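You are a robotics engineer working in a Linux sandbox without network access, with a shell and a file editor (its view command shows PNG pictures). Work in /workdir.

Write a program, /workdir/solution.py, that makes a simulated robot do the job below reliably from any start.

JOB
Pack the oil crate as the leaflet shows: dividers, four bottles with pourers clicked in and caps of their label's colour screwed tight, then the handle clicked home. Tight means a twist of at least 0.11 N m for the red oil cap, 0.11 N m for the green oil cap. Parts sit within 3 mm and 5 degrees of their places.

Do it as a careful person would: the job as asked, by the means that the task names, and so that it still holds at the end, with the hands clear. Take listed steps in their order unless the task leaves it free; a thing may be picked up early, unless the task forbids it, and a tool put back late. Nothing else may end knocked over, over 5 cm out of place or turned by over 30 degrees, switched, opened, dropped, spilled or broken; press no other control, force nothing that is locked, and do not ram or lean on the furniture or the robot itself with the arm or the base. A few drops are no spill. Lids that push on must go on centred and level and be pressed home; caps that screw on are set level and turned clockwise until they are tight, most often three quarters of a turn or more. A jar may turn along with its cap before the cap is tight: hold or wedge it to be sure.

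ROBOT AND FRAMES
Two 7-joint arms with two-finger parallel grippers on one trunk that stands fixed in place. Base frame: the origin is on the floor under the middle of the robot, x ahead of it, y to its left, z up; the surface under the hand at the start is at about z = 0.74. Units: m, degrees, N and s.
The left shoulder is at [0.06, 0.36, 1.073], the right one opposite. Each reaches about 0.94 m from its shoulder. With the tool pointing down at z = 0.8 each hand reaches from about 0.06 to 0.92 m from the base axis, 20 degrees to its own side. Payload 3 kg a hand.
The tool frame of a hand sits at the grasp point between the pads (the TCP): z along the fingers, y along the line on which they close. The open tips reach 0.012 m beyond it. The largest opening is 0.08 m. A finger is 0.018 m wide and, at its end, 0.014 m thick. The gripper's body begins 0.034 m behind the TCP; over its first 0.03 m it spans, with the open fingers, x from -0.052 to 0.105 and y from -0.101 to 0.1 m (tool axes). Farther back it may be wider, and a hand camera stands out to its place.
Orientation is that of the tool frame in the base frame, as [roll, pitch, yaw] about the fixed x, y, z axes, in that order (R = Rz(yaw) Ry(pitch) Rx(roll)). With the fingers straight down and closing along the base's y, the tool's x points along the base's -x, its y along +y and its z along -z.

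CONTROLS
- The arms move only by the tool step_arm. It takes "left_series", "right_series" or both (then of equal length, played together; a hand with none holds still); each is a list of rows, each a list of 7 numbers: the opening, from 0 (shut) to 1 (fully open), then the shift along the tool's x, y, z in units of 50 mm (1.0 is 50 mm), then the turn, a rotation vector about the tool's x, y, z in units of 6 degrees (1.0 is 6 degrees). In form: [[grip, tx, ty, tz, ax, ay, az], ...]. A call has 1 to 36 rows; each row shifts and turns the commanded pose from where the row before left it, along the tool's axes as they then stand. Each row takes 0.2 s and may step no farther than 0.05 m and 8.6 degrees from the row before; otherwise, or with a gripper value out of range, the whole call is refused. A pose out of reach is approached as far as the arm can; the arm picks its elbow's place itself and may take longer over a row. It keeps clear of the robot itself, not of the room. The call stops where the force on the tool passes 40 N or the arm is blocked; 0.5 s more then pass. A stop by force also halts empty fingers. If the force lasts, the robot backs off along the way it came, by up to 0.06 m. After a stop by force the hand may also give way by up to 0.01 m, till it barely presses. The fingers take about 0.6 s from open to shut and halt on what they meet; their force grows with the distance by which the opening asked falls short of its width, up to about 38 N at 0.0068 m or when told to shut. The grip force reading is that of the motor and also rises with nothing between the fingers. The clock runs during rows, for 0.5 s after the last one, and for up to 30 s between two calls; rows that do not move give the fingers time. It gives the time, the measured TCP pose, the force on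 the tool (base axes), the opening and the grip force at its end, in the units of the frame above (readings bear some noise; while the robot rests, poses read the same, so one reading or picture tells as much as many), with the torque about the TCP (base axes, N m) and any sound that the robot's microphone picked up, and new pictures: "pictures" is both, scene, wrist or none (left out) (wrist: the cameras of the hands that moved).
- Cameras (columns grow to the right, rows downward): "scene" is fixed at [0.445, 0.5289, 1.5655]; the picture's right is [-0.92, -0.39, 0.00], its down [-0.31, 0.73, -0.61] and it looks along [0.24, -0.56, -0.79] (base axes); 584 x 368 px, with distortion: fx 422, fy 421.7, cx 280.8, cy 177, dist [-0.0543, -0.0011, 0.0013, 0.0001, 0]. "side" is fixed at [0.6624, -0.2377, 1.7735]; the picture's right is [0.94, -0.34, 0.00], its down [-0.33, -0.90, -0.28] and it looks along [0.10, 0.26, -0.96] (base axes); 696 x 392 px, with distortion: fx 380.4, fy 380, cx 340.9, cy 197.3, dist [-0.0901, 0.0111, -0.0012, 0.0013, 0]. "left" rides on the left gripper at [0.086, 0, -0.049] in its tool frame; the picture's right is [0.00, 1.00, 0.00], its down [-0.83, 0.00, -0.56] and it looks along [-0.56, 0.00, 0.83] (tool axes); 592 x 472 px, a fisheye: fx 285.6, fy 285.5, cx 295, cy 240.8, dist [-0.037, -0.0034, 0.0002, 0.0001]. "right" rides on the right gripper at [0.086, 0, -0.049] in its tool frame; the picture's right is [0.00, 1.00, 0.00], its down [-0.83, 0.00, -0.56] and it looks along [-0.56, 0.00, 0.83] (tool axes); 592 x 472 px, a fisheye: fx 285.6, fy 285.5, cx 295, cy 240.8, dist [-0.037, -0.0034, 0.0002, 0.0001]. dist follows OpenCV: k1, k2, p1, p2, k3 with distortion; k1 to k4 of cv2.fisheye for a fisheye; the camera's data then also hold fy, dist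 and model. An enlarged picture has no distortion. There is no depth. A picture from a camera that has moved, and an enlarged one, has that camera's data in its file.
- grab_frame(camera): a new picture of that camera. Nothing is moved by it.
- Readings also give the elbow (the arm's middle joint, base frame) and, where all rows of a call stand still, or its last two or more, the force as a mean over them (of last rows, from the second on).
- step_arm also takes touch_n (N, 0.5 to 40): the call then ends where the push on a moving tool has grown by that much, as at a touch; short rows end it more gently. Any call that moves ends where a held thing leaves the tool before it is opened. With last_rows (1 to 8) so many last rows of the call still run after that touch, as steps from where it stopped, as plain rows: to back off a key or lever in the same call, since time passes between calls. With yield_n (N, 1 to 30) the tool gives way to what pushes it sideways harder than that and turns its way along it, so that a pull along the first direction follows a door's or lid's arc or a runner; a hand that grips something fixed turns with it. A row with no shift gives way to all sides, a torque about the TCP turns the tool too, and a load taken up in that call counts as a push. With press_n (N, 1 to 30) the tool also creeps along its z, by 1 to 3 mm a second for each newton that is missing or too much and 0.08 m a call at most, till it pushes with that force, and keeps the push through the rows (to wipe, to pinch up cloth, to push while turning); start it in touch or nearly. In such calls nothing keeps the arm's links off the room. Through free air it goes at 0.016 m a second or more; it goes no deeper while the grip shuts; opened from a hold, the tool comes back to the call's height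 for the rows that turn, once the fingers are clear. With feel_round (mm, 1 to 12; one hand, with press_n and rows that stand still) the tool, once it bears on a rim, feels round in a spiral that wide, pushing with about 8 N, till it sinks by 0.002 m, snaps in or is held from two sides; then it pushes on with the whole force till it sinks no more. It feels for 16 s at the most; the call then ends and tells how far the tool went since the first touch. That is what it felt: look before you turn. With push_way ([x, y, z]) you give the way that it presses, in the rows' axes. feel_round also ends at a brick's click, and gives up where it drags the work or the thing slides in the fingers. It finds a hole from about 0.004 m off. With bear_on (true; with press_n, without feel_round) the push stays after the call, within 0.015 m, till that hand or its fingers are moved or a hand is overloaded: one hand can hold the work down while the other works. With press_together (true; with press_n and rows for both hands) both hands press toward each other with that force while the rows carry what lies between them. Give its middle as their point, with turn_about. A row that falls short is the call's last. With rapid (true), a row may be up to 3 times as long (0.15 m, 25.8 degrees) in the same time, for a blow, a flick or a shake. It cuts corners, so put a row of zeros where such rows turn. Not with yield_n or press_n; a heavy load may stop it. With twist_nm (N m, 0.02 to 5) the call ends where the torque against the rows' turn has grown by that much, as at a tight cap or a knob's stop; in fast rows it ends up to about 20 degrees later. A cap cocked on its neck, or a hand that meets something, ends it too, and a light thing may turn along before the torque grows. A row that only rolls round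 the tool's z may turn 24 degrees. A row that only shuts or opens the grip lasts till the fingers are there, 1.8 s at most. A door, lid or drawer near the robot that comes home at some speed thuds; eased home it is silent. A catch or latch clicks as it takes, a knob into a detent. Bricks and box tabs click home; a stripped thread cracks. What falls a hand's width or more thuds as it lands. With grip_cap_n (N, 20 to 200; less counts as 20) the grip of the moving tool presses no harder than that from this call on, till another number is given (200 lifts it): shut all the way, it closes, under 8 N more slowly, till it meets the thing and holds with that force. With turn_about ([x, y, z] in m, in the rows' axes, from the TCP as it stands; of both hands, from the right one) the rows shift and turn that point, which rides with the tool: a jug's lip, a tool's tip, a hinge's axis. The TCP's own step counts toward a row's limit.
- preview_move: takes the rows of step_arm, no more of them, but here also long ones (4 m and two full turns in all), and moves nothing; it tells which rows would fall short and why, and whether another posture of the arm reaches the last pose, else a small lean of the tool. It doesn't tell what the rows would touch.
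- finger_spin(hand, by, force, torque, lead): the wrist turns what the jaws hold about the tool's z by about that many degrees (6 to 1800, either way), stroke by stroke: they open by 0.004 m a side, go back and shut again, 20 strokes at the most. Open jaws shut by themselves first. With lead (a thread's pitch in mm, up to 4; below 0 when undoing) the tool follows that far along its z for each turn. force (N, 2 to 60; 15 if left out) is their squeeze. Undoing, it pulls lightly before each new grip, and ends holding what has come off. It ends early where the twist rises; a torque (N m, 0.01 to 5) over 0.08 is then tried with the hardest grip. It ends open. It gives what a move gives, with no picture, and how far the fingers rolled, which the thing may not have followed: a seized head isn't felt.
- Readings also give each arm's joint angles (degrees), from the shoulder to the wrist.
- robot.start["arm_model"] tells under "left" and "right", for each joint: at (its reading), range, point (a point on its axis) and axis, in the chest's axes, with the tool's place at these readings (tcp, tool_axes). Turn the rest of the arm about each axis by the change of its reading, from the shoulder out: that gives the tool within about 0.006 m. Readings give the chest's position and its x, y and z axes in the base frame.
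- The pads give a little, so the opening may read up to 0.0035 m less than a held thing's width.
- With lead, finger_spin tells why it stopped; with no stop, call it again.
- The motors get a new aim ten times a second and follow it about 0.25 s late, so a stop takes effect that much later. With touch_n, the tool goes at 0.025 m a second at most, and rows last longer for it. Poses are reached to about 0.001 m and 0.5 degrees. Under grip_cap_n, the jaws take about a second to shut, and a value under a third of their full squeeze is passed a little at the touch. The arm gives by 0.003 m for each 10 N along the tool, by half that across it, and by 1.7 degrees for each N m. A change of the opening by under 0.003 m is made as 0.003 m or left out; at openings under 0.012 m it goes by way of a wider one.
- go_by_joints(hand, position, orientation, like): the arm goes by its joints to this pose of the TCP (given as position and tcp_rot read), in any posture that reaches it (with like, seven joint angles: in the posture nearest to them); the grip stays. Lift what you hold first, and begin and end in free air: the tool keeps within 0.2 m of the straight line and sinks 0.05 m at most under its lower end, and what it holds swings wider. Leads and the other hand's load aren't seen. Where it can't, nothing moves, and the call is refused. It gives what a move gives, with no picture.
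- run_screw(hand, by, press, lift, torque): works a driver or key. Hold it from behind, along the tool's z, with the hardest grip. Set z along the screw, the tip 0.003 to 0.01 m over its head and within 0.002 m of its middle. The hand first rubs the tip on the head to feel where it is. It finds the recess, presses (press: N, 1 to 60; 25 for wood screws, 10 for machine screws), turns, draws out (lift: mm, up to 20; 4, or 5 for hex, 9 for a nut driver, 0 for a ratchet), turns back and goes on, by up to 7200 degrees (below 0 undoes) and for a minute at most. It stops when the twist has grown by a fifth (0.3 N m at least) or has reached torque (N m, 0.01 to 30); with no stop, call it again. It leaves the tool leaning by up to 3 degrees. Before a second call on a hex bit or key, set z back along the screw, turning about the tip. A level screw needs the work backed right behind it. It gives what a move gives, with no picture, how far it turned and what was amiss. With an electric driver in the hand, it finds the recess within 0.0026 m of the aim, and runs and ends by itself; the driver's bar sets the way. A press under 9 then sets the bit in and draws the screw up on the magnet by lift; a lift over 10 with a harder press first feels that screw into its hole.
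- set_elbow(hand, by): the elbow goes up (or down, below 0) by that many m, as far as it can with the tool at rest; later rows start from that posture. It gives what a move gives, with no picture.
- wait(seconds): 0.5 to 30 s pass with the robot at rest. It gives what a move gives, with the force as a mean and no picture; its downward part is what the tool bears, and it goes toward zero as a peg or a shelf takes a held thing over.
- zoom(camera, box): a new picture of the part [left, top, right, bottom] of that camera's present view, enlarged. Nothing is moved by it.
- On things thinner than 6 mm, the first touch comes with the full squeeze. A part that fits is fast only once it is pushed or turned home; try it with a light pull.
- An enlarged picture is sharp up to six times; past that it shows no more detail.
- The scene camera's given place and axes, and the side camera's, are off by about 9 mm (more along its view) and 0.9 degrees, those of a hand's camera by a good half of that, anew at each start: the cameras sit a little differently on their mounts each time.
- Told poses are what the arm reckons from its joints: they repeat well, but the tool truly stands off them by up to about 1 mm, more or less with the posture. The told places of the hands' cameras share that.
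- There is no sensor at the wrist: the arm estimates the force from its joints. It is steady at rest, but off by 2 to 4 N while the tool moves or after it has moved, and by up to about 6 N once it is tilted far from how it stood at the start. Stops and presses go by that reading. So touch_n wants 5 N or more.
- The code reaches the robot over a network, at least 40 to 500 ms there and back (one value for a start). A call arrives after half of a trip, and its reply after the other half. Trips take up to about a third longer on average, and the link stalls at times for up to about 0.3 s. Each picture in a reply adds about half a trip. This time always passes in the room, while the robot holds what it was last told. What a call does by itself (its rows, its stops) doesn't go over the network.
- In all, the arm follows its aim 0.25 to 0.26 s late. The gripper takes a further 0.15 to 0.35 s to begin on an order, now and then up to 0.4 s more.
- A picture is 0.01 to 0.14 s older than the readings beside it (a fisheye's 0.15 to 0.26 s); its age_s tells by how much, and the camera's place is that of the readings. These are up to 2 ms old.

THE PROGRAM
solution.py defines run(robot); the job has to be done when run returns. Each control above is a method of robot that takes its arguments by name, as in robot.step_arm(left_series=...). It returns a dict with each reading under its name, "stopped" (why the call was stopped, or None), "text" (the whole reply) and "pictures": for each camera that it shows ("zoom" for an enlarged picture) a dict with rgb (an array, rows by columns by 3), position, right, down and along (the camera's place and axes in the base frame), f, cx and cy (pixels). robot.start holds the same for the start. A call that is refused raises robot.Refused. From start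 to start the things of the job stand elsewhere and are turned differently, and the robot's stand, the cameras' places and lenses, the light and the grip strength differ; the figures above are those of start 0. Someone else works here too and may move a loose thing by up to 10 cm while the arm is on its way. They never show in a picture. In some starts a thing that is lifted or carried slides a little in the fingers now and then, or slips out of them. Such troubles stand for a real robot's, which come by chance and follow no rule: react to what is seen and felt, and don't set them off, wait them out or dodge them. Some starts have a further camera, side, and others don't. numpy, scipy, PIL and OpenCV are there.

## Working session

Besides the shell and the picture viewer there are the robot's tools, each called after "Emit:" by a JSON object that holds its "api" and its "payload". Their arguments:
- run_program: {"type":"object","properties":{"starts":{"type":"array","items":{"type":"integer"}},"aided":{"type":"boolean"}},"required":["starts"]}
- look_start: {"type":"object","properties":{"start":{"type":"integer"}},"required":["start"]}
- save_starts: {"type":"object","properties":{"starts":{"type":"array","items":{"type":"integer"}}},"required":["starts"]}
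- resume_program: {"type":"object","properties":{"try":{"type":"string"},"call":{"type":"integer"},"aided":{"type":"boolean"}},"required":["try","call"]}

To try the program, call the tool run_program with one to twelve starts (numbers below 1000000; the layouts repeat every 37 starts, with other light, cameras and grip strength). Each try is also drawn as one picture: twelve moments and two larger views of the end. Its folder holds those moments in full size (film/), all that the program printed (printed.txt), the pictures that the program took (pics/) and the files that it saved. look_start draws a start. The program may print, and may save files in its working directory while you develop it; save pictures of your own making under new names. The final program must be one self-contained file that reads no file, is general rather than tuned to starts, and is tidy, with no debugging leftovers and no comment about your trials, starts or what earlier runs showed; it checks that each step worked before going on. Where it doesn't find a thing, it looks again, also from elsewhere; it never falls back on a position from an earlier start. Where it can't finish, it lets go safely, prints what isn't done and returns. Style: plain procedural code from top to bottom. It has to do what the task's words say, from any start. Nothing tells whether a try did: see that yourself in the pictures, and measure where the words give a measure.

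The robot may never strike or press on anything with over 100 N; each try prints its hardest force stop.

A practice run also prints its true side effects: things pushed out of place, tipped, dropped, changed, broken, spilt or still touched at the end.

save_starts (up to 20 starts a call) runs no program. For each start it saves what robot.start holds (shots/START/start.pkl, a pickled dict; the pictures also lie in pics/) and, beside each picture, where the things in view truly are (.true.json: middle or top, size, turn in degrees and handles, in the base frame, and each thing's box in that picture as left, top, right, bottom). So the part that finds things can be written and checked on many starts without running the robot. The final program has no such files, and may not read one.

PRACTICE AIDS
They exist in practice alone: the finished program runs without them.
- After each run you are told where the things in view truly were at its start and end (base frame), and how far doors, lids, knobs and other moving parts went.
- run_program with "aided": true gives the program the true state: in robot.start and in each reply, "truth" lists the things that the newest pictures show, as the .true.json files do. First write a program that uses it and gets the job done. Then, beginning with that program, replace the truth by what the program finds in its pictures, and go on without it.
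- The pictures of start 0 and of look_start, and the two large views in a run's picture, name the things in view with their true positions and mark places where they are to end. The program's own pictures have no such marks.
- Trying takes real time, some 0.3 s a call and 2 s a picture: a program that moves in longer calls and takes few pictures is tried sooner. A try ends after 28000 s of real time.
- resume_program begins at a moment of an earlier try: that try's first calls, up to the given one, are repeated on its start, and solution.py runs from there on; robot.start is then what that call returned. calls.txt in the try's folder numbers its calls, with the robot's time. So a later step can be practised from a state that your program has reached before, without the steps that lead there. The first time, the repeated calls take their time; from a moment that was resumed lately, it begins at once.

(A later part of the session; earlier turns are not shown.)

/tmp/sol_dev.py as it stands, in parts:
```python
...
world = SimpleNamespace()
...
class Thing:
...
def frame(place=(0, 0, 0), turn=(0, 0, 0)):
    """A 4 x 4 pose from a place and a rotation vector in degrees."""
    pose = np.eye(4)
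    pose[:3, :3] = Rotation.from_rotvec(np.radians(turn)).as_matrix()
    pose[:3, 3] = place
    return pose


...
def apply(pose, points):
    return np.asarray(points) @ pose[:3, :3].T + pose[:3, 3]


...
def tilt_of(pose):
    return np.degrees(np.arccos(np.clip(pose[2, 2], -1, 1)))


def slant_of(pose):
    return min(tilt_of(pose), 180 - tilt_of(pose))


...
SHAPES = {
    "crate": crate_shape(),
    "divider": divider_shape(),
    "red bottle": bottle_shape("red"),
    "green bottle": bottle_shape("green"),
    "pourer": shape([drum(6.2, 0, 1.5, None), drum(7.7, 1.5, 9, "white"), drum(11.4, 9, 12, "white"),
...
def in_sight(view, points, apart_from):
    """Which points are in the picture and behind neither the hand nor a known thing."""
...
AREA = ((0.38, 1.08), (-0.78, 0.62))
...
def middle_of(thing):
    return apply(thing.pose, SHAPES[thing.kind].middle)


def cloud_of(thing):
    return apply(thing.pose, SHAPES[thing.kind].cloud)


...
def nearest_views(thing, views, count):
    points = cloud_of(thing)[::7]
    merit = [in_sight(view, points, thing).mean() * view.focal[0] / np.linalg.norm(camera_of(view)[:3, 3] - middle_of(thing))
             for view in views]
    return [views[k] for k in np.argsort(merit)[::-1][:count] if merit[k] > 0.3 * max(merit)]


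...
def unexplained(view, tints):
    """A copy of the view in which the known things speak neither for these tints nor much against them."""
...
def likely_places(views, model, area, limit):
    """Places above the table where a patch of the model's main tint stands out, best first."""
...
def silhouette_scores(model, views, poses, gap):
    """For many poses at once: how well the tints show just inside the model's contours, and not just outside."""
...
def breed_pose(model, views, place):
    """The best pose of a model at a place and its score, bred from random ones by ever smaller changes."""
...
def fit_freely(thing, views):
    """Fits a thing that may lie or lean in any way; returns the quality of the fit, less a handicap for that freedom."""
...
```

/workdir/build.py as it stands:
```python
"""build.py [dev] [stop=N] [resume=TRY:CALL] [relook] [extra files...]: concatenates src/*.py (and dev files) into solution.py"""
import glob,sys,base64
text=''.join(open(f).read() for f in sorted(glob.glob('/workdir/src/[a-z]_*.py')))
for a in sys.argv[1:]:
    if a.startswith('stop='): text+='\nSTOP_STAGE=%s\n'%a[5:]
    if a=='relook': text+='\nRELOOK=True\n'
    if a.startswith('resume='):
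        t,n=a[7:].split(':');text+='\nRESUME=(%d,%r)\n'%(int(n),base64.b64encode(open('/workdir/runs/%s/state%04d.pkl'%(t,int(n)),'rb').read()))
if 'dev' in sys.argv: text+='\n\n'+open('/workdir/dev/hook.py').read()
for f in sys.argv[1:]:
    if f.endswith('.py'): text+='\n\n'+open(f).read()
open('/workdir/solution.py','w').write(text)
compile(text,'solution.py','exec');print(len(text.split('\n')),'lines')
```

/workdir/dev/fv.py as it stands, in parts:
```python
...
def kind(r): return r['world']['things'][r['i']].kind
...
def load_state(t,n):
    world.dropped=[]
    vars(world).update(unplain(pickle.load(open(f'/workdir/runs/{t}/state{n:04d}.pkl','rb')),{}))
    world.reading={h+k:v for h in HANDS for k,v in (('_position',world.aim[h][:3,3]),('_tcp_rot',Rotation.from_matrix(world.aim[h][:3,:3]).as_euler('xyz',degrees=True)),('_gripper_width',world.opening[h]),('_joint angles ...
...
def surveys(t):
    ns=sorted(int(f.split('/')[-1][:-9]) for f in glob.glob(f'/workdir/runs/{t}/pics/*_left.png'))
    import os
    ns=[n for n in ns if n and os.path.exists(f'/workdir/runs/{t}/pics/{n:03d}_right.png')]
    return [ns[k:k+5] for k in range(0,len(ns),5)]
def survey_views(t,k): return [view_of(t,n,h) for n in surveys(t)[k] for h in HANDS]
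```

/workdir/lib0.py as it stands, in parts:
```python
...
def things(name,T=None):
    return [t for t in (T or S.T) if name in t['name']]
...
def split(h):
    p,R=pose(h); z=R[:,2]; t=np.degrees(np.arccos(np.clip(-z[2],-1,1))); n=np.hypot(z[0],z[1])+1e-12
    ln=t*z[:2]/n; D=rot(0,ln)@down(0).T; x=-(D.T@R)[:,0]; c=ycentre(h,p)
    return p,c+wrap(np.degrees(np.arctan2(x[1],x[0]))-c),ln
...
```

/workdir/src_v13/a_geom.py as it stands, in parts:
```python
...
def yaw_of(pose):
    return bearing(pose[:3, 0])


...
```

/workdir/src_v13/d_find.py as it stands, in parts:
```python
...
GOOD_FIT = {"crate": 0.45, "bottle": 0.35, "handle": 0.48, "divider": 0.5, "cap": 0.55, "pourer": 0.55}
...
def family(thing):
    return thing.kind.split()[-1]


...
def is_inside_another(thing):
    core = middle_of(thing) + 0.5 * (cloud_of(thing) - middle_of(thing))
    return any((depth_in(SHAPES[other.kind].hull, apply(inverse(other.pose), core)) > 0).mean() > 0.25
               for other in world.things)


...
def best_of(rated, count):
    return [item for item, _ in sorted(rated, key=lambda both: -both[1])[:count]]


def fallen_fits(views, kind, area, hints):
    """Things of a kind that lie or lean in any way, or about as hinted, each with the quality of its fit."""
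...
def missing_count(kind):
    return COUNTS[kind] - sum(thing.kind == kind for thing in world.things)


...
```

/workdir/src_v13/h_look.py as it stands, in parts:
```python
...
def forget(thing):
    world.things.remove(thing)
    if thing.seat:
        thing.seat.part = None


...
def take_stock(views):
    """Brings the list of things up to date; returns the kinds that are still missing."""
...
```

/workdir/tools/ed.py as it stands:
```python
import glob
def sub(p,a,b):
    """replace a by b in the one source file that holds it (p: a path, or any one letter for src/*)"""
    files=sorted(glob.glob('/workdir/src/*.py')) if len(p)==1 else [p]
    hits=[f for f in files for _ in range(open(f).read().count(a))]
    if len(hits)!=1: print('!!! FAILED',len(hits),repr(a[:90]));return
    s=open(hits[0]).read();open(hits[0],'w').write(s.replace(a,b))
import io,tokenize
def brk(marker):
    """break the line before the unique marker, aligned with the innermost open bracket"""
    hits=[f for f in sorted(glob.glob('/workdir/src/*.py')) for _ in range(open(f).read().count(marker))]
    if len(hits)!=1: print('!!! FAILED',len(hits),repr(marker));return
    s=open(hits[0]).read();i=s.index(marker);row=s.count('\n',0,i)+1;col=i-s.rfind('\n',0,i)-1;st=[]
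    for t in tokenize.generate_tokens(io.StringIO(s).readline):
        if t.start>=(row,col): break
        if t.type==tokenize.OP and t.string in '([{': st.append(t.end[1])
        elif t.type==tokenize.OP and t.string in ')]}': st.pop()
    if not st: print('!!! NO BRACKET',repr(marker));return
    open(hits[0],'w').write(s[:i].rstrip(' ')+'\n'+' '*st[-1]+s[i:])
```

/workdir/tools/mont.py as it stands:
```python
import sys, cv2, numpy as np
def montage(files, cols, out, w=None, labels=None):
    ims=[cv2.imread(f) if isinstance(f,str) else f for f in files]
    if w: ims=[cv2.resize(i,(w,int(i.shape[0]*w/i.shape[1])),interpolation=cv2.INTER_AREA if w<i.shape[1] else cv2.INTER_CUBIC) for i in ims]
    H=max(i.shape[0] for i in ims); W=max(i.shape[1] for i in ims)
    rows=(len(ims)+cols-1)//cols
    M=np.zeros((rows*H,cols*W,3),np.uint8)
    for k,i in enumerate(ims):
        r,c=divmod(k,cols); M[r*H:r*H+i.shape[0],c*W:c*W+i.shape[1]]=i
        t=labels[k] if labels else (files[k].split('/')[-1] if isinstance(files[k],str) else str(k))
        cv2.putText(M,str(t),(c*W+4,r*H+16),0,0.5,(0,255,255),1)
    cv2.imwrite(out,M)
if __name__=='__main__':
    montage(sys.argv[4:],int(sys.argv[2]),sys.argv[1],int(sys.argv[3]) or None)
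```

```bash
cd /workdir/dev; export OMP_NUM_THREADS=1 OPENBLAS_NUM_THREADS=1; cp ../solution.py /tmp/sol_dev.py; head -20 base.py; cat > pz.py <<'E'
from fv import *
t='079_start243'
load_state(t,57)
true=[x for x in world.things if x.kind=='divider' and slant_of(x.pose)>60][0]
world.things.remove(true)
print(surveys(t)[:6])
ims=[]
for k in range(1,5):
    vs=survey_views(t,k)
    nv=nearest_views(true,vs,5)
    x=Thing('divider',true.pose.copy());print('survey',k,'true q',fit_freely(x,nv),[ (v.hand,round(in_sight(v,cloud_of(true)[::7],true).mean(),2)) for v in nv])
    model=SHAPES['divider'];masked=[unexplained(v,{'pine'}) for v in vs]
    for p in likely_places(masked,model,AREA,8):
        pose,s=breed_pose(model,nearest_views(Thing('divider',frame(p-model.middle)),masked,5) or masked,p)
        print('  place',p.round(3),'-> ',apply(pose,model.middle).round(3),'tilt %.0f score %.2f'%(tilt_of(pose),s),'near' if np.linalg.norm(p-middle_of(true))<.06 else '')
    print('  true score',silhouette_scores(model,nearest_views(true,masked,5),true.pose[None],.003))
    if k==1:
        for n in surveys(t)[k]:
            im=cv2.imread(f'/workdir/runs/{t}/pics/{n:03d}_left.png');ims.append(im)
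cv2.imwrite('/workdir/view/a.png',np.vstack([np.hstack(ims[:3]),np.hstack(ims[3:]+[ims[0]*0])]))
E
timeout 400 python pz.py
```

```text
import sys,pickle,time,glob
sys.path.insert(0,'/workdir/tools')
from mont import montage
for f in sorted(glob.glob('/workdir/src/[a-z]_*.py')): exec(compile(open(f).read(),f,'exec'))
np.set_printoptions(linewidth=200,suppress=True,precision=3)
SS=[0,1,2,3,4,6,7,8,9,10,11,12]
_mv=make_view
def make_view(h,p,*a):
    v=_mv(h,p,*a);v.rgb=p['rgb'];return v
def kind_of(t):
    n=t['name']
    if 'divider' in n: return 'divider'
    return {'oil gift crate':'crate','sesame oil bottle':'red bottle','perilla oil bottle':'green bottle','oil pourer':'pourer','red oil cap':'red cap','green oil cap':'green cap','crate handle':'handle'}[n]
def true_things(T):
    out={}
    for t in T:
        k=kind_of(t);out[k,tuple(t['centre'])]=SimpleNamespace(kind=k,pose=upright(*t['centre'][:2],t['foot_top_z'][0],t['yaw']),tilt=t['tilt'],packed=False,centre=np.array(t['centre']),state='loose',holder=None)
        if k=='divider' and t['tilt']>170: o=out[k,tuple(t['centre'])];o.pose=o.pose@resting(k,(180,0,0))
    return list(out.values())
def survey_set(s):
[[3, 5, 6, 8, 9], [45, 47, 48, 50, 51], [53, 55, 56, 57, 59], [60, 62, 63, 64, 66], [67, 69, 70, 71, 72], [86, 87, 89, 90, 91]]
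survey 1 true q 0.7897494489687882 [('left', np.float64(1.0)), ('left', np.float64(1.0)), ('left', np.float64(1.0)), ('left', np.float64(0.97)), ('left', np.float64(0.47))]
  place [0.8   0.244 0.785] ->  [0.809 0.284 0.761] tilt 86 score 0.51 near
  place [0.802 0.31  0.785] ->  [0.807 0.286 0.755] tilt 95 score 0.60 near
  place [ 0.986 -0.482  0.795] ->  [ 0.997 -0.487  0.784] tilt 64 score 0.55 
  place [ 0.816 -0.466  0.745] ->  [ 0.811 -0.503  0.758] tilt 131 score 0.37 
  place [ 0.806 -0.636  0.785] ->  [ 0.851 -0.647  0.772] tilt 69 score 0.44 
  place [ 1.03  -0.524  0.755] ->  [ 1.013 -0.503  0.772] tilt 64 score 0.53 
  place [ 0.924 -0.468  0.855] ->  [ 0.93  -0.447  0.828] tilt 77 score 0.31 
  place [ 0.892 -0.6    0.815] ->  [ 0.88  -0.628  0.786] tilt 67 score 0.44 
  true score [0.55]
survey 2 true q 0.7730844116736186 [('left', np.float64(1.0)), ('left', np.float64(1.0)), ('left', np.float64(0.86)), ('left', np.float64(1.0)), ('left', np.float64(1.0))]
  place [0.794 0.246 0.765] ->  [0.807 0.285 0.753] tilt 75 score 0.64 near
  place [0.796 0.314 0.785] ->  [0.807 0.286 0.754] tilt 103 score 0.71 near
  place [ 0.924 -0.43   0.845] ->  [ 0.95  -0.446  0.815] tilt 85 score 0.42 
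  place [ 0.996 -0.456  0.785] ->  [ 1.008 -0.487  0.775] tilt 66 score 0.51 
  place [ 0.812 -0.46   0.755] ->  [ 0.827 -0.497  0.781] tilt 99 score 0.31 
  place [ 0.946 -0.49   0.825] ->  [ 0.982 -0.476  0.79 ] tilt 107 score 0.47 
  place [ 0.806 -0.524  0.865] ->  [ 0.804 -0.556  0.814] tilt 41 score 0.34 
  place [ 0.792 -0.602  0.805] ->  [ 0.809 -0.623  0.783] tilt 85 score 0.38 
  true score [0.57]
survey 3 true q 0.7310086463836123 [('left', np.float64(1.0)), ('left', np.float64(1.0)), ('left', np.float64(1.0)), ('right', np.float64(1.0)), ('left', np.float64(0.47))]
  place [0.8   0.236 0.785] ->  [0.806 0.286 0.758] tilt 102 score 0.49 near
  place [0.802 0.306 0.785] ->  [0.808 0.286 0.753] tilt 81 score 0.63 near
  place [ 0.38  -0.428  0.865] ->  [ 0.385 -0.398  0.858] tilt 131 score 0.34 
  place [ 0.998 -0.478  0.785] ->  [ 1.005 -0.511  0.78 ] tilt 62 score 0.53 
  place [ 0.712 -0.72   0.865] ->  [ 0.639 -0.723  0.891] tilt 139 score 0.19 
  place [ 0.998 -0.538  0.785] ->  [ 1.011 -0.532  0.774] tilt 67 score 0.51 
  place [ 0.808 -0.648  0.775] ->  [ 0.845 -0.649  0.77 ] tilt 67 score 0.38 
  place [ 0.882 -0.666  0.755] ->  [ 0.887 -0.664  0.761] tilt 60 score 0.44 
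  true score [0.471]
survey 4 true q 0.7916047592074718 [('left', np.float64(1.0)), ('left', np.float64(1.0)), ('left', np.float64(1.0)), ('left', np.float64(1.0)), ('left', np.float64(0.72))]
  place [0.794 0.246 0.755] ->  [0.807 0.286 0.757] tilt 110 score 0.62 near
  place [0.798 0.33  0.755] ->  [0.807 0.285 0.753] tilt 105 score 0.61 near
  place [ 1.    -0.47   0.785] ->  [ 1.008 -0.491  0.777] tilt 121 score 0.50 
  place [ 0.814 -0.462  0.755] ->  [ 0.809 -0.496  0.761] tilt 135 score 0.46 
  place [ 0.38  -0.466  0.835] ->  [ 0.372 -0.443  0.826] tilt 69 score 0.32 
  place [ 0.81  -0.606  0.805] ->  [ 0.84  -0.625  0.794] tilt 114 score 0.41 
  place [0.38  0.3   0.845] ->  [0.39  0.279 0.848] tilt 80 score 0.24 
  place [ 0.38  -0.388  0.845] ->  [ 0.402 -0.354  0.857] tilt 119 score 0.29 
  true score [0.551]
```

View /workdir/view/a.png

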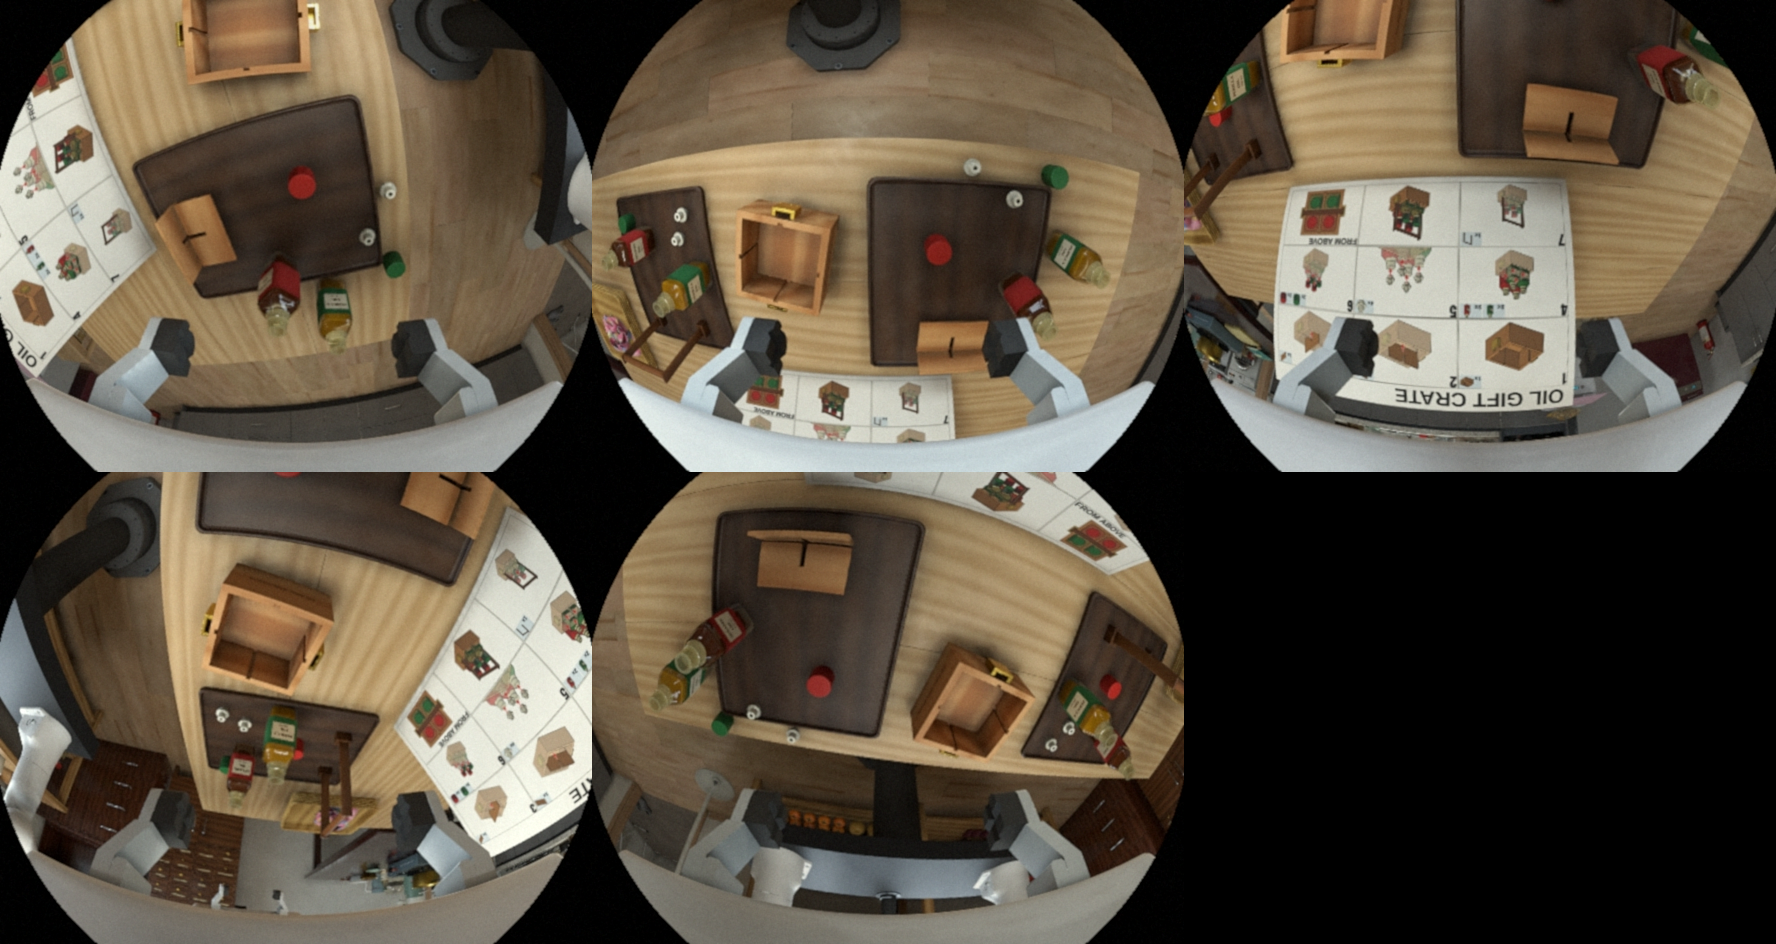

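```bash
cd /workdir/dev; export OMP_NUM_THREADS=1 OPENBLAS_NUM_THREADS=1; cat > pz.py <<'E'
from fv import *
t='079_start243'
load_state(t,22)
d=min([x for x in world.things if x.kind=='divider'],key=lambda x:x.pose[0,3]);forget(d);world.dropped.append(Thing('divider',d.pose))
_accept=accept
def accept(fits,least):
    fits=list(fits)
    if len(fits)>1:
        for x,q in fits:
            if x and x.kind=='divider': print('   fit',middle_of(x).round(3),'tilt %.0f yaw %.0f q %.2f'%(tilt_of(x.pose),yaw_of(x.pose),q),'inside' if is_inside_another(x) else '')
    r=_accept(fits,least)
    for x in r: print('  ACCEPT',x.kind,middle_of(x).round(3),round(tilt_of(x.pose)))
    return r
for k in range(1,5):
    print('survey',k,take_stock(survey_views(t,k)))
E
timeout 500 python pz.py; cat ../src/c_fit.py | sed -n 1,150p
```

```text
survey 1 ['divider']
survey 2 []
survey 3 ['divider']
survey 4 []


def ramp(values, zero, one):
    return np.clip((values - zero) / (one - zero), 0, 1)


def band(values, rise_from, rise_to, fall_from, fall_to):
    return ramp(values, rise_from, rise_to) * ramp(values, fall_to, fall_from)


def tint_map(view, tint):
    """How much each pixel looks like a material, judged against the wood of the table."""
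    if tint not in view.maps:
        light, red, yellow = np.moveaxis(view.image - world.wood[view.hand], 2, 0)
        pale = band(red, -0.3, -0.22, -0.1, -0.05) * ramp(yellow, -0.07, -0.13)
        if tint == "red":
            likeness = ramp(red, 0.2, 0.4) * ramp(yellow - 0.3 * red, -0.14, -0.24)
        elif tint == "green":
            likeness = ramp(red, -0.2, -0.36)
        elif tint == "white":
            likeness = pale * (0.6 + 0.4 * ramp(light, -0.5, -0.2))
        elif tint == "pine":
            likeness = band(red, 0.035, 0.075, 0.3, 0.38) * band(yellow, -0.04, 0.02, 0.26, 0.34)
        elif tint == "walnut":
            dark = ramp(light, 0.25, -0.05)
            likeness = ramp(red + 0.4 * yellow, 0.03, 0.08) * ramp(red, 0.42, 0.32) * dark * ramp(yellow, 0.34, 0.26)
        elif tint == "brass":
            likeness = ramp(yellow - red, 0.05, 0.16) * ramp(red, -0.2, -0.12)
        elif tint == "glass":
            likeness = band(red, -0.26, -0.18, -0.06, -0.02) * ramp(yellow, -0.1, -0.04) * ramp(light, -0.9, -0.6)
        elif tint == "table":
            likeness = ramp(abs(red), 0.1, 0.06) * ramp(abs(yellow - 0.01), 0.12, 0.07) * ramp(light, -0.6, -0.4)
        elif tint == "tray":
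            likeness = ramp(light, -0.2, -0.35) * ramp(yellow, -0.08, -0.14)
        elif tint == "bright":
            likeness = light + 2 * yellow
        else:
            likeness = np.ones_like(light)
        view.maps[tint] = likeness.astype(np.float32)
    return view.maps[tint]


# ---------------------------------------------------------------- fitting edges

def pose_in(thing, view):
    """Where a thing was when the picture was taken: a held one rides with its tool."""
    return view.tool @ thing.grip if thing.holder == view.hand else thing.pose


def in_sight(view, points, apart_from):
    """Which points are in the picture and behind neither the hand nor a known thing."""
    eye = camera_of(view)[:3, 3]
    seen = in_picture(view, project(view, points)) & ~behind_hand(view, points)
    for other in world.things:
        if other is not apart_from and seen.any():
            back = inverse(pose_in(other, view))
            own_eye, own_points = apply(back, eye), apply(back, points)
            near = seen & hidden(own_eye, own_points, [SHAPES[other.kind].hull])
            if near.any():
                seen[near] = ~hidden(own_eye, own_points[near], SHAPES[other.kind].solids)
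    return seen


def outline(view, thing, pose, limit=400):
    """Samples of the edges that the thing would show at this pose, in its own axes."""
    model = SHAPES[thing.kind]
    eye = apply(inverse(pose), camera_of(view)[:3, 3])
    first, second = [((eye - model.points) * face).sum(1) > 0 for face in model.faces]
    keep = np.flatnonzero(np.where(model.smooth, first != second, first | second))
    keep = keep[~hidden(eye, model.points[keep], model.solids)]
    keep = keep[in_sight(view, apply(pose, model.points[keep]), thing)]
    keep = keep[np.unique(np.linspace(0, len(keep) - 1, min(limit, len(keep))).astype(int))]
    return SimpleNamespace(view=view, points=model.points[keep], tangents=model.tangents[keep], tints=model.tints[keep],
                           inward=-(model.faces[0] + model.faces[1])[keep], crease=(first & second)[keep])


def trace(edges, pose):
    """Pixel places of edge samples at a pose in the camera's axes, and their normals toward the inside."""
    spots = pixels(edges.view, apply(pose, edges.points))
    along = pixels(edges.view, apply(pose, edges.points + 1e-4 * edges.tangents)) - spots
    inward = pixels(edges.view, apply(pose, edges.points + 1e-4 * edges.inward)) - spots
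    normals = along[:, ::-1] * [1, -1] / (np.linalg.norm(along, axis=1)[:, None] + 1e-12)
    return spots, normals * np.where((normals * inward).sum(1) < 0, -1, 1)[:, None]


def tint_at(edges, spots):
    likeness = np.zeros(spots.shape[:-1], np.float32)
    for tint in set(edges.tints):
        likeness[edges.tints == tint] = sample(tint_map(edges.view, tint), spots[edges.tints == tint])
    return likeness


def contrast(edges, spots, normals, gap):
    """The step across each sample, and how well the colours on its two sides suit the thing."""
    image = edges.view.image
    spots, near, far = [values.astype(np.float32) for values in (spots, gap * normals, np.maximum(gap, 2.5) * normals)]
    step = np.sqrt((sample(image, spots + near) - sample(image, spots - near)) ** 2 @ np.ones(3, np.float32))
    inner, outer = tint_at(edges, spots + far), tint_at(edges, spots - far)
    either = edges.crease[:, None] | (edges.tints == "any")[:, None]
    return step, 0.15 + 0.85 * np.where(either, np.maximum(inner, outer), inner * (1 - 0.4 * outer))


def slopes(all_edges, poses, values, free):
    """How the samples' pixels move with each of the free values."""
    moved = []
    for nudged in [values] + [values + 1e-5 * np.eye(len(values))[k] for k in free]:
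        moved.append(np.vstack([pixels(edges.view, apply(pose, edges.points))
                                for edges, pose in zip(all_edges, poses(nudged))]))
    rates = (np.stack(moved[1:], -1) - moved[0][..., None]) / 1e-5
    return np.split(rates, np.cumsum([len(edges.points) for edges in all_edges])[:-1])


def search(all_edges, poses, values, ranges):
    """Tries a grid of values within the ranges and returns those under which the edges show best."""
    free = np.flatnonzero(ranges)
    count = {1: 20, 2: 12, 3: 7, 4: 4}[len(free)]
    tries = grid(*[span(ranges[k], ranges[k] / count) for k in free])
    score = np.zeros(len(tries))
    for edges, pose, rates in zip(all_edges, poses(values), slopes(all_edges, poses, values, free)):
        spots, normals = trace(edges, pose)
        stride = np.linalg.norm(np.einsum("nik,ni->nk", rates, normals) * ranges[free] / count, axis=1)
        gap = np.clip(0.7 * stride, 1.3, 8)[:, None, None]
        step, suits = contrast(edges, spots[:, None] + tries @ rates.swapaxes(1, 2), normals[:, None], gap)
        score += ramp(stride, 0, 0.3 * stride.max() + 1e-9) @ (step / (step + 0.15) * suits)
    best = values.copy()
    best[free] += tries[np.argmax(score * (1 - 0.03 * ((tries / ranges[free]) ** 2).sum(1)))]
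    return best


def nearest_edge(edges, pose, window):
    """Offset in pixels to the likeliest edge across each sample, and a weight for it."""
    spots, normals = trace(edges, pose)
    offsets = span(2 * window + 1, 0.5)
    line = spots[:, None] + normals[:, None] * offsets[:, None]
    sideways = normals[:, None, ::-1] * [1, -1]
    step, suits = np.mean([contrast(edges, line + k * sideways, normals[:, None], 1.0) for k in (-1.2, 0, 1.2)], axis=0)
    peak = (step >= np.roll(step, -1, 1)) & (step > np.roll(step, 1, 1))
    peak[:, [0, -1]] = False
    merit = peak * suits * step / (step + 0.15) * np.exp(-0.5 * (offsets / window) ** 2)
    best = np.clip(merit.argmax(1), 1, len(offsets) - 2)
    rows = np.arange(len(best))
    before, top, after = step[rows, best - 1], step[rows, best], step[rows, best + 1]
    offset = offsets[best] + peak[rows, best] * 0.25 * (before - after) / np.minimum(before - 2 * top + after, -1e-6)
    return offset, peak[rows, best] * suits[rows, best] * ramp(top, 0.025, 0.1), normals


def settle(all_edges, poses, values, spreads, windows):
    """Robust least squares on the edges; returns the values and the share of the samples that agree."""
    free = np.flatnonzero(spreads)
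    values, start = values.copy(), values[free]
```

```bash
cd /workdir/dev; export OMP_NUM_THREADS=1 OPENBLAS_NUM_THREADS=1; sed -i 's/^for k in range(1,5):/base.accept=accept\nfor k in range(1,4):\n    load_state(t,22);d=min([x for x in world.things if x.kind=="divider"],key=lambda x:x.pose[0,3]);forget(d);world.dropped.append(Thing("divider",d.pose))/' pz.py; timeout 500 python pz.py; sed -n 150,215p ../src/c_fit.py
```

```text
   fit [0.847 0.286 0.772] tilt 177 yaw 90 q 0.56 
   fit [0.788 0.283 0.775] tilt 1 yaw 93 q 0.23 
   fit [0.847 0.286 0.772] tilt 177 yaw 90 q 0.57 
   fit [0.822 0.235 0.773] tilt 1 yaw 0 q 0.20 
   fit [ 0.798 -0.485  0.769] tilt 178 yaw 90 q 0.20 
   fit [0.788 0.282 0.776] tilt 178 yaw 93 q 0.25 
   fit [0.822 0.312 0.775] tilt 2 yaw 43 q 0.21 
   fit [ 0.841 -0.638  0.765] tilt 179 yaw 2 q 0.34 
   fit [0.846 0.286 0.773] tilt 177 yaw 91 q 0.53 
   fit [0.787 0.282 0.782] tilt 11 yaw 92 q 0.23 
   fit [0.846 0.286 0.772] tilt 176 yaw 91 q 0.51 
   fit [0.846 0.286 0.772] tilt 176 yaw 91 q 0.52 
   fit [ 0.848 -0.652  0.747] tilt 163 yaw 2 q 0.35 
   fit [ 1.    -0.492  0.782] tilt 62 yaw -93 q 0.00 
   fit [ 0.994 -0.493  0.788] tilt 118 yaw -103 q 0.32 
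   fit [0.841 0.286 0.773] tilt 154 yaw 90 q 0.49 
   fit [0.841 0.286 0.773] tilt 25 yaw 90 q 0.42 
   fit [ 1.011 -0.518  0.77 ] tilt 69 yaw -96 q 0.33 
   fit [ 1.007 -0.521  0.773] tilt 111 yaw -100 q 0.36 
  ACCEPT divider [0.847 0.286 0.772] 177
survey 1 ['divider']
   fit [0.848 0.286 0.772] tilt 180 yaw 90 q 0.58 
   fit [0.786 0.285 0.776] tilt 2 yaw 89 q 0.30 
   fit [0.848 0.286 0.772] tilt 180 yaw 90 q 0.58 
   fit [0.818 0.233 0.771] tilt 0 yaw 1 q 0.21 
   fit [0.821 0.328 0.772] tilt 0 yaw 8 q 0.14 
   fit [0.786 0.285 0.778] tilt 179 yaw 89 q 0.34 
   fit [ 0.528 -0.788  0.769] tilt 0 yaw 89 q 0.26 
   fit [0.848 0.286 0.773] tilt 178 yaw 91 q 0.54 
   fit [0.806 0.285 0.76 ] tilt 24 yaw 89 q 0.32 
   fit [0.848 0.286 0.772] tilt 178 yaw 91 q 0.54 
   fit [0.848 0.286 0.772] tilt 178 yaw 91 q 0.53 
   fit [0.784 0.284 0.784] tilt 177 yaw 90 q 0.29 
   fit [ 1.005 -0.487  0.774] tilt 73 yaw -102 q 0.40 
   fit [ 1.001 -0.5    0.776] tilt 108 yaw -100 q 0.40 
   fit [0.84  0.285 0.773] tilt 28 yaw -90 q 0.40 
   fit [0.835 0.285 0.776] tilt 141 yaw -90 q 0.53 
   fit [ 1.001 -0.517  0.777] tilt 105 yaw 1 q 0.38 
   fit [ 0.999 -0.518  0.779] tilt 75 yaw -1 q 0.34 
  ACCEPT divider [0.848 0.286 0.772] 180
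  ACCEPT divider [0.835 0.285 0.776] 141
survey 2 []
   fit [0.849 0.288 0.772] tilt 179 yaw 90 q 0.51 
   fit [0.786 0.288 0.776] tilt 1 yaw 89 q 0.23 
   fit [0.847 0.287 0.772] tilt 177 yaw 90 q 0.52 
   fit [ 0.796 -0.485  0.767] tilt 178 yaw 84 q 0.18 
   fit [0.824 0.239 0.773] tilt 0 yaw 4 q 0.21 
   fit [0.786 0.282 0.778] tilt 178 yaw 90 q 0.30 
   fit [0.846 0.287 0.773] tilt 175 yaw 91 q 0.50 
   fit [0.788 0.286 0.784] tilt 11 yaw 89 q 0.20 
   fit [0.845 0.286 0.773] tilt 172 yaw 90 q 0.50 
   fit [0.846 0.287 0.772] tilt 175 yaw 91 q 0.49 
   fit [0.786 0.287 0.782] tilt 175 yaw 89 q 0.22 
   fit [ 0.998 -0.485  0.783] tilt 64 yaw -96 q 0.00 
   fit [ 0.992 -0.481  0.79 ] tilt 117 yaw -102 q 0.00 
   fit [ 1.017 -0.525  0.766] tilt 69 yaw -98 q 0.29 
   fit [ 1.007 -0.527  0.774] tilt 112 yaw -98 q 0.32 
   fit [0.838 0.285 0.774] tilt 147 yaw 90 q 0.40 
   fit [0.839 0.286 0.773] tilt 32 yaw 91 q 0.36 
  ACCEPT divider [0.847 0.287 0.772] 177
survey 3 ['divider']
    values, start = values.copy(), values[free]
    for window in windows:
        found = [nearest_edge(edges, pose, window) for edges, pose in zip(all_edges, poses(values))]
        offset, weight, normals = [np.concatenate(part) for part in zip(*found)]
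        rates = np.einsum("nik,ni->nk", np.vstack(slopes(all_edges, poses, values, free)), normals)
        stiffness, change = 1 / spreads[free] ** 2, np.zeros(len(free))
        for scale in (1, 0.6, 0.4):
            weighted = rates.T * weight / (1 + ((offset - rates @ change) / (window * scale)) ** 2) ** 2
            pull = weighted @ offset + stiffness * (start - values[free])
            change = np.linalg.solve(weighted @ rates + np.diag(stiffness), pull)
        values[free] += change
    return values, np.mean(weight * ramp(abs(offset - rates @ change), 2.0, 1.0))


def fit_pose(thing, views, ranges, spreads, pivot=None):
    """Fits a thing to its edges. Ranges and spreads are shifts and turns in the pivot's axes.

    Returns the pose (of a held thing: in the tool's axes), how well it fits, and how many samples told.
    """
    pose = thing.grip if thing.holder else thing.pose
    pivot = frame(apply(pose, SHAPES[thing.kind].middle)) if pivot is None else pivot
    bases = [pose_in(thing, view) @ inverse(pose) for view in views]
    ranges, spreads = np.array(ranges, float), np.array(spreads, float)
    quality = count = 0
    for scale in (1, 0.25, 0):
        if scale and not ranges.any():
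            continue
        limit = 40 + 120 // len(views) if scale else 400
        seen = [(outline(view, thing, base @ pose, limit), inverse(camera_of(view)) @ base)
                for view, base in zip(views, bases)]
        seen = [(edges, lens) for edges, lens in seen if len(edges.points) > 5]
        if not seen:
            return pose, 0, 0

        def moved(values):
            return pivot @ frame(values[:3], values[3:]) @ inverse(pivot) @ pose

        def poses(values):
            changed = moved(values)
            return [lens @ changed for _, lens in seen]

        all_edges = [edges for edges, _ in seen]
        if scale:
            values = search(all_edges, poses, np.zeros(6), ranges * scale)
        else:
            values, quality = settle(all_edges, poses, np.zeros(6), spreads, (3, 2, 1.5))
            count = sum(len(edges.points) for edges in all_edges)
        pose = moved(values)
    return pose, quality, count


def finger_edges(view, with_palm):
    half = vec(0, view.width / 2, 0, 0, view.width / 2, 0)
    lines = [(FINGER_EDGES + half) * [1, side, 1, 1, side, 1] for side in (1, -1)] + [PALM_EDGE] * (2 * with_palm)
    starts, ends = np.vstack(lines)[:, :3], np.vstack(lines)[:, 3:]
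    points = np.vstack([starts + part * (ends - starts) for part in np.linspace(0, 1, 6)])
    tangents = np.tile((ends - starts) / np.linalg.norm(ends - starts, axis=1)[:, None], (6, 1))
    seen = in_picture(view, pixels(view, apply(inverse(world.mount[view.hand]), points)))
    return SimpleNamespace(view=view, points=points[seen], tangents=tangents[seen], inward=tangents[seen],
                           tints=np.full(seen.sum(), "any"), crease=np.ones(seen.sum(), bool))


def remounted(hand, values):
    """The camera's mount after a shift, and a turn about the grasp point."""
    return frame(values[:3], values[3:6]) @ world.mount[hand]
```

```bash
cd /workdir; export OMP_NUM_THREADS=1 OPENBLAS_NUM_THREADS=1; grep -n "accept(" src/*.py
PYTHONPATH=tools python - <<'E'
from ed import sub
sub('d','''    """Adds the best of the fits to the known things, as far as such things are missing; returns those added."""
    known = len(world.things)
    for thing, quality in sorted(fits, key=lambda fit: -fit[1]):
        if thing and quality > least[family(thing)] and missing_count(thing.kind) and not is_inside_another(thing):
            world.things.append(thing)
    return world.things[known:]
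''','''    """Adds the best new thing among the fits to the known ones, if it fits well enough; returns those added."""
    for thing, quality in sorted(fits, key=lambda fit: -fit[1]):
        if thing and quality > least[family(thing)] and not is_inside_another(thing):
            world.things.append(thing)
            return [thing]
    return []
''')
sub('d','''    A big part that fits a usual rest only fairly may in truth have fallen, so the better fit decides.
    """''','''    A big part that fits a usual rest only fairly may in truth have fallen, so the better fit decides.
    Parts are added one by one, since a neighbour that isn't known yet misleads the search for a fallen one.
    """''')
sub('d','''    if kind.split()[-1] in ("cap", "pourer"):
        accept(fits, GOOD_FIT)
    if missing_count(kind) and kind != "crate":
        near_misses = [(thing.pose, quality) for thing, quality in fits if thing and thing not in world.things]
        fits += fallen_fits(views, kind, area, [*hints, *best_of(near_misses, 3)])
    accept(fits, GOOD_FIT)
    return world.things[known:]
''','''    while missing_count(kind):
        if kind.split()[-1] in ("cap", "pourer") and accept(fits, GOOD_FIT):
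            continue
        if kind != "crate":
            near_misses = [(thing.pose, quality) for thing, quality in fits if thing and not is_inside_another(thing)]
            fits += fallen_fits(views, kind, area, [*hints, *best_of(near_misses, 3)])
        if not accept(fits, GOOD_FIT):
            break
    return world.things[known:]
''')
E
cd dev; sed -i 's/if len(fits)>1:/if 0:/' pz.py; time timeout 500 python pz.py; ls ../runs/*/log.txt | wc -l; grep -l "slipped\|dropped" ../runs/0[67]*/log.txt | wc -l
```

```text
src/d_find.py:305:def accept(fits, least):
src/d_find.py:322:        accept([fit], CLEAR_FIT)
src/d_find.py:326:        accept(fits, GOOD_FIT)
src/d_find.py:330:    accept(fits, GOOD_FIT)
src/h_look.py:182:            found = accept(fallen_fits([*views, *earlier_views], thing.kind, area, [thing.pose]), GOOD_FIT)
  ACCEPT divider [0.847 0.286 0.772] 177
  ACCEPT divider [0.808 0.285 0.759] 88
survey 1 []
  ACCEPT divider [0.848 0.286 0.772] 180
  ACCEPT divider [0.808 0.285 0.759] 87
survey 2 []
  ACCEPT divider [0.847 0.287 0.772] 177
  ACCEPT divider [0.808 0.285 0.759] 89
survey 3 []
218
37
real	1m22.988s
user	1m29.474s
sys	0m2.995s
```

```bash
cd /workdir; python build.py; awk 'length>120' solution.py; python /tmp/unused.py; cp -r src src_v14; python build.py dev
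```

```text
2442 lines
unused globals ['run']
dups set()
unused imports set()
move unused set() undefined {'pictures', 'stride'} shadows set()
2599 lines
```

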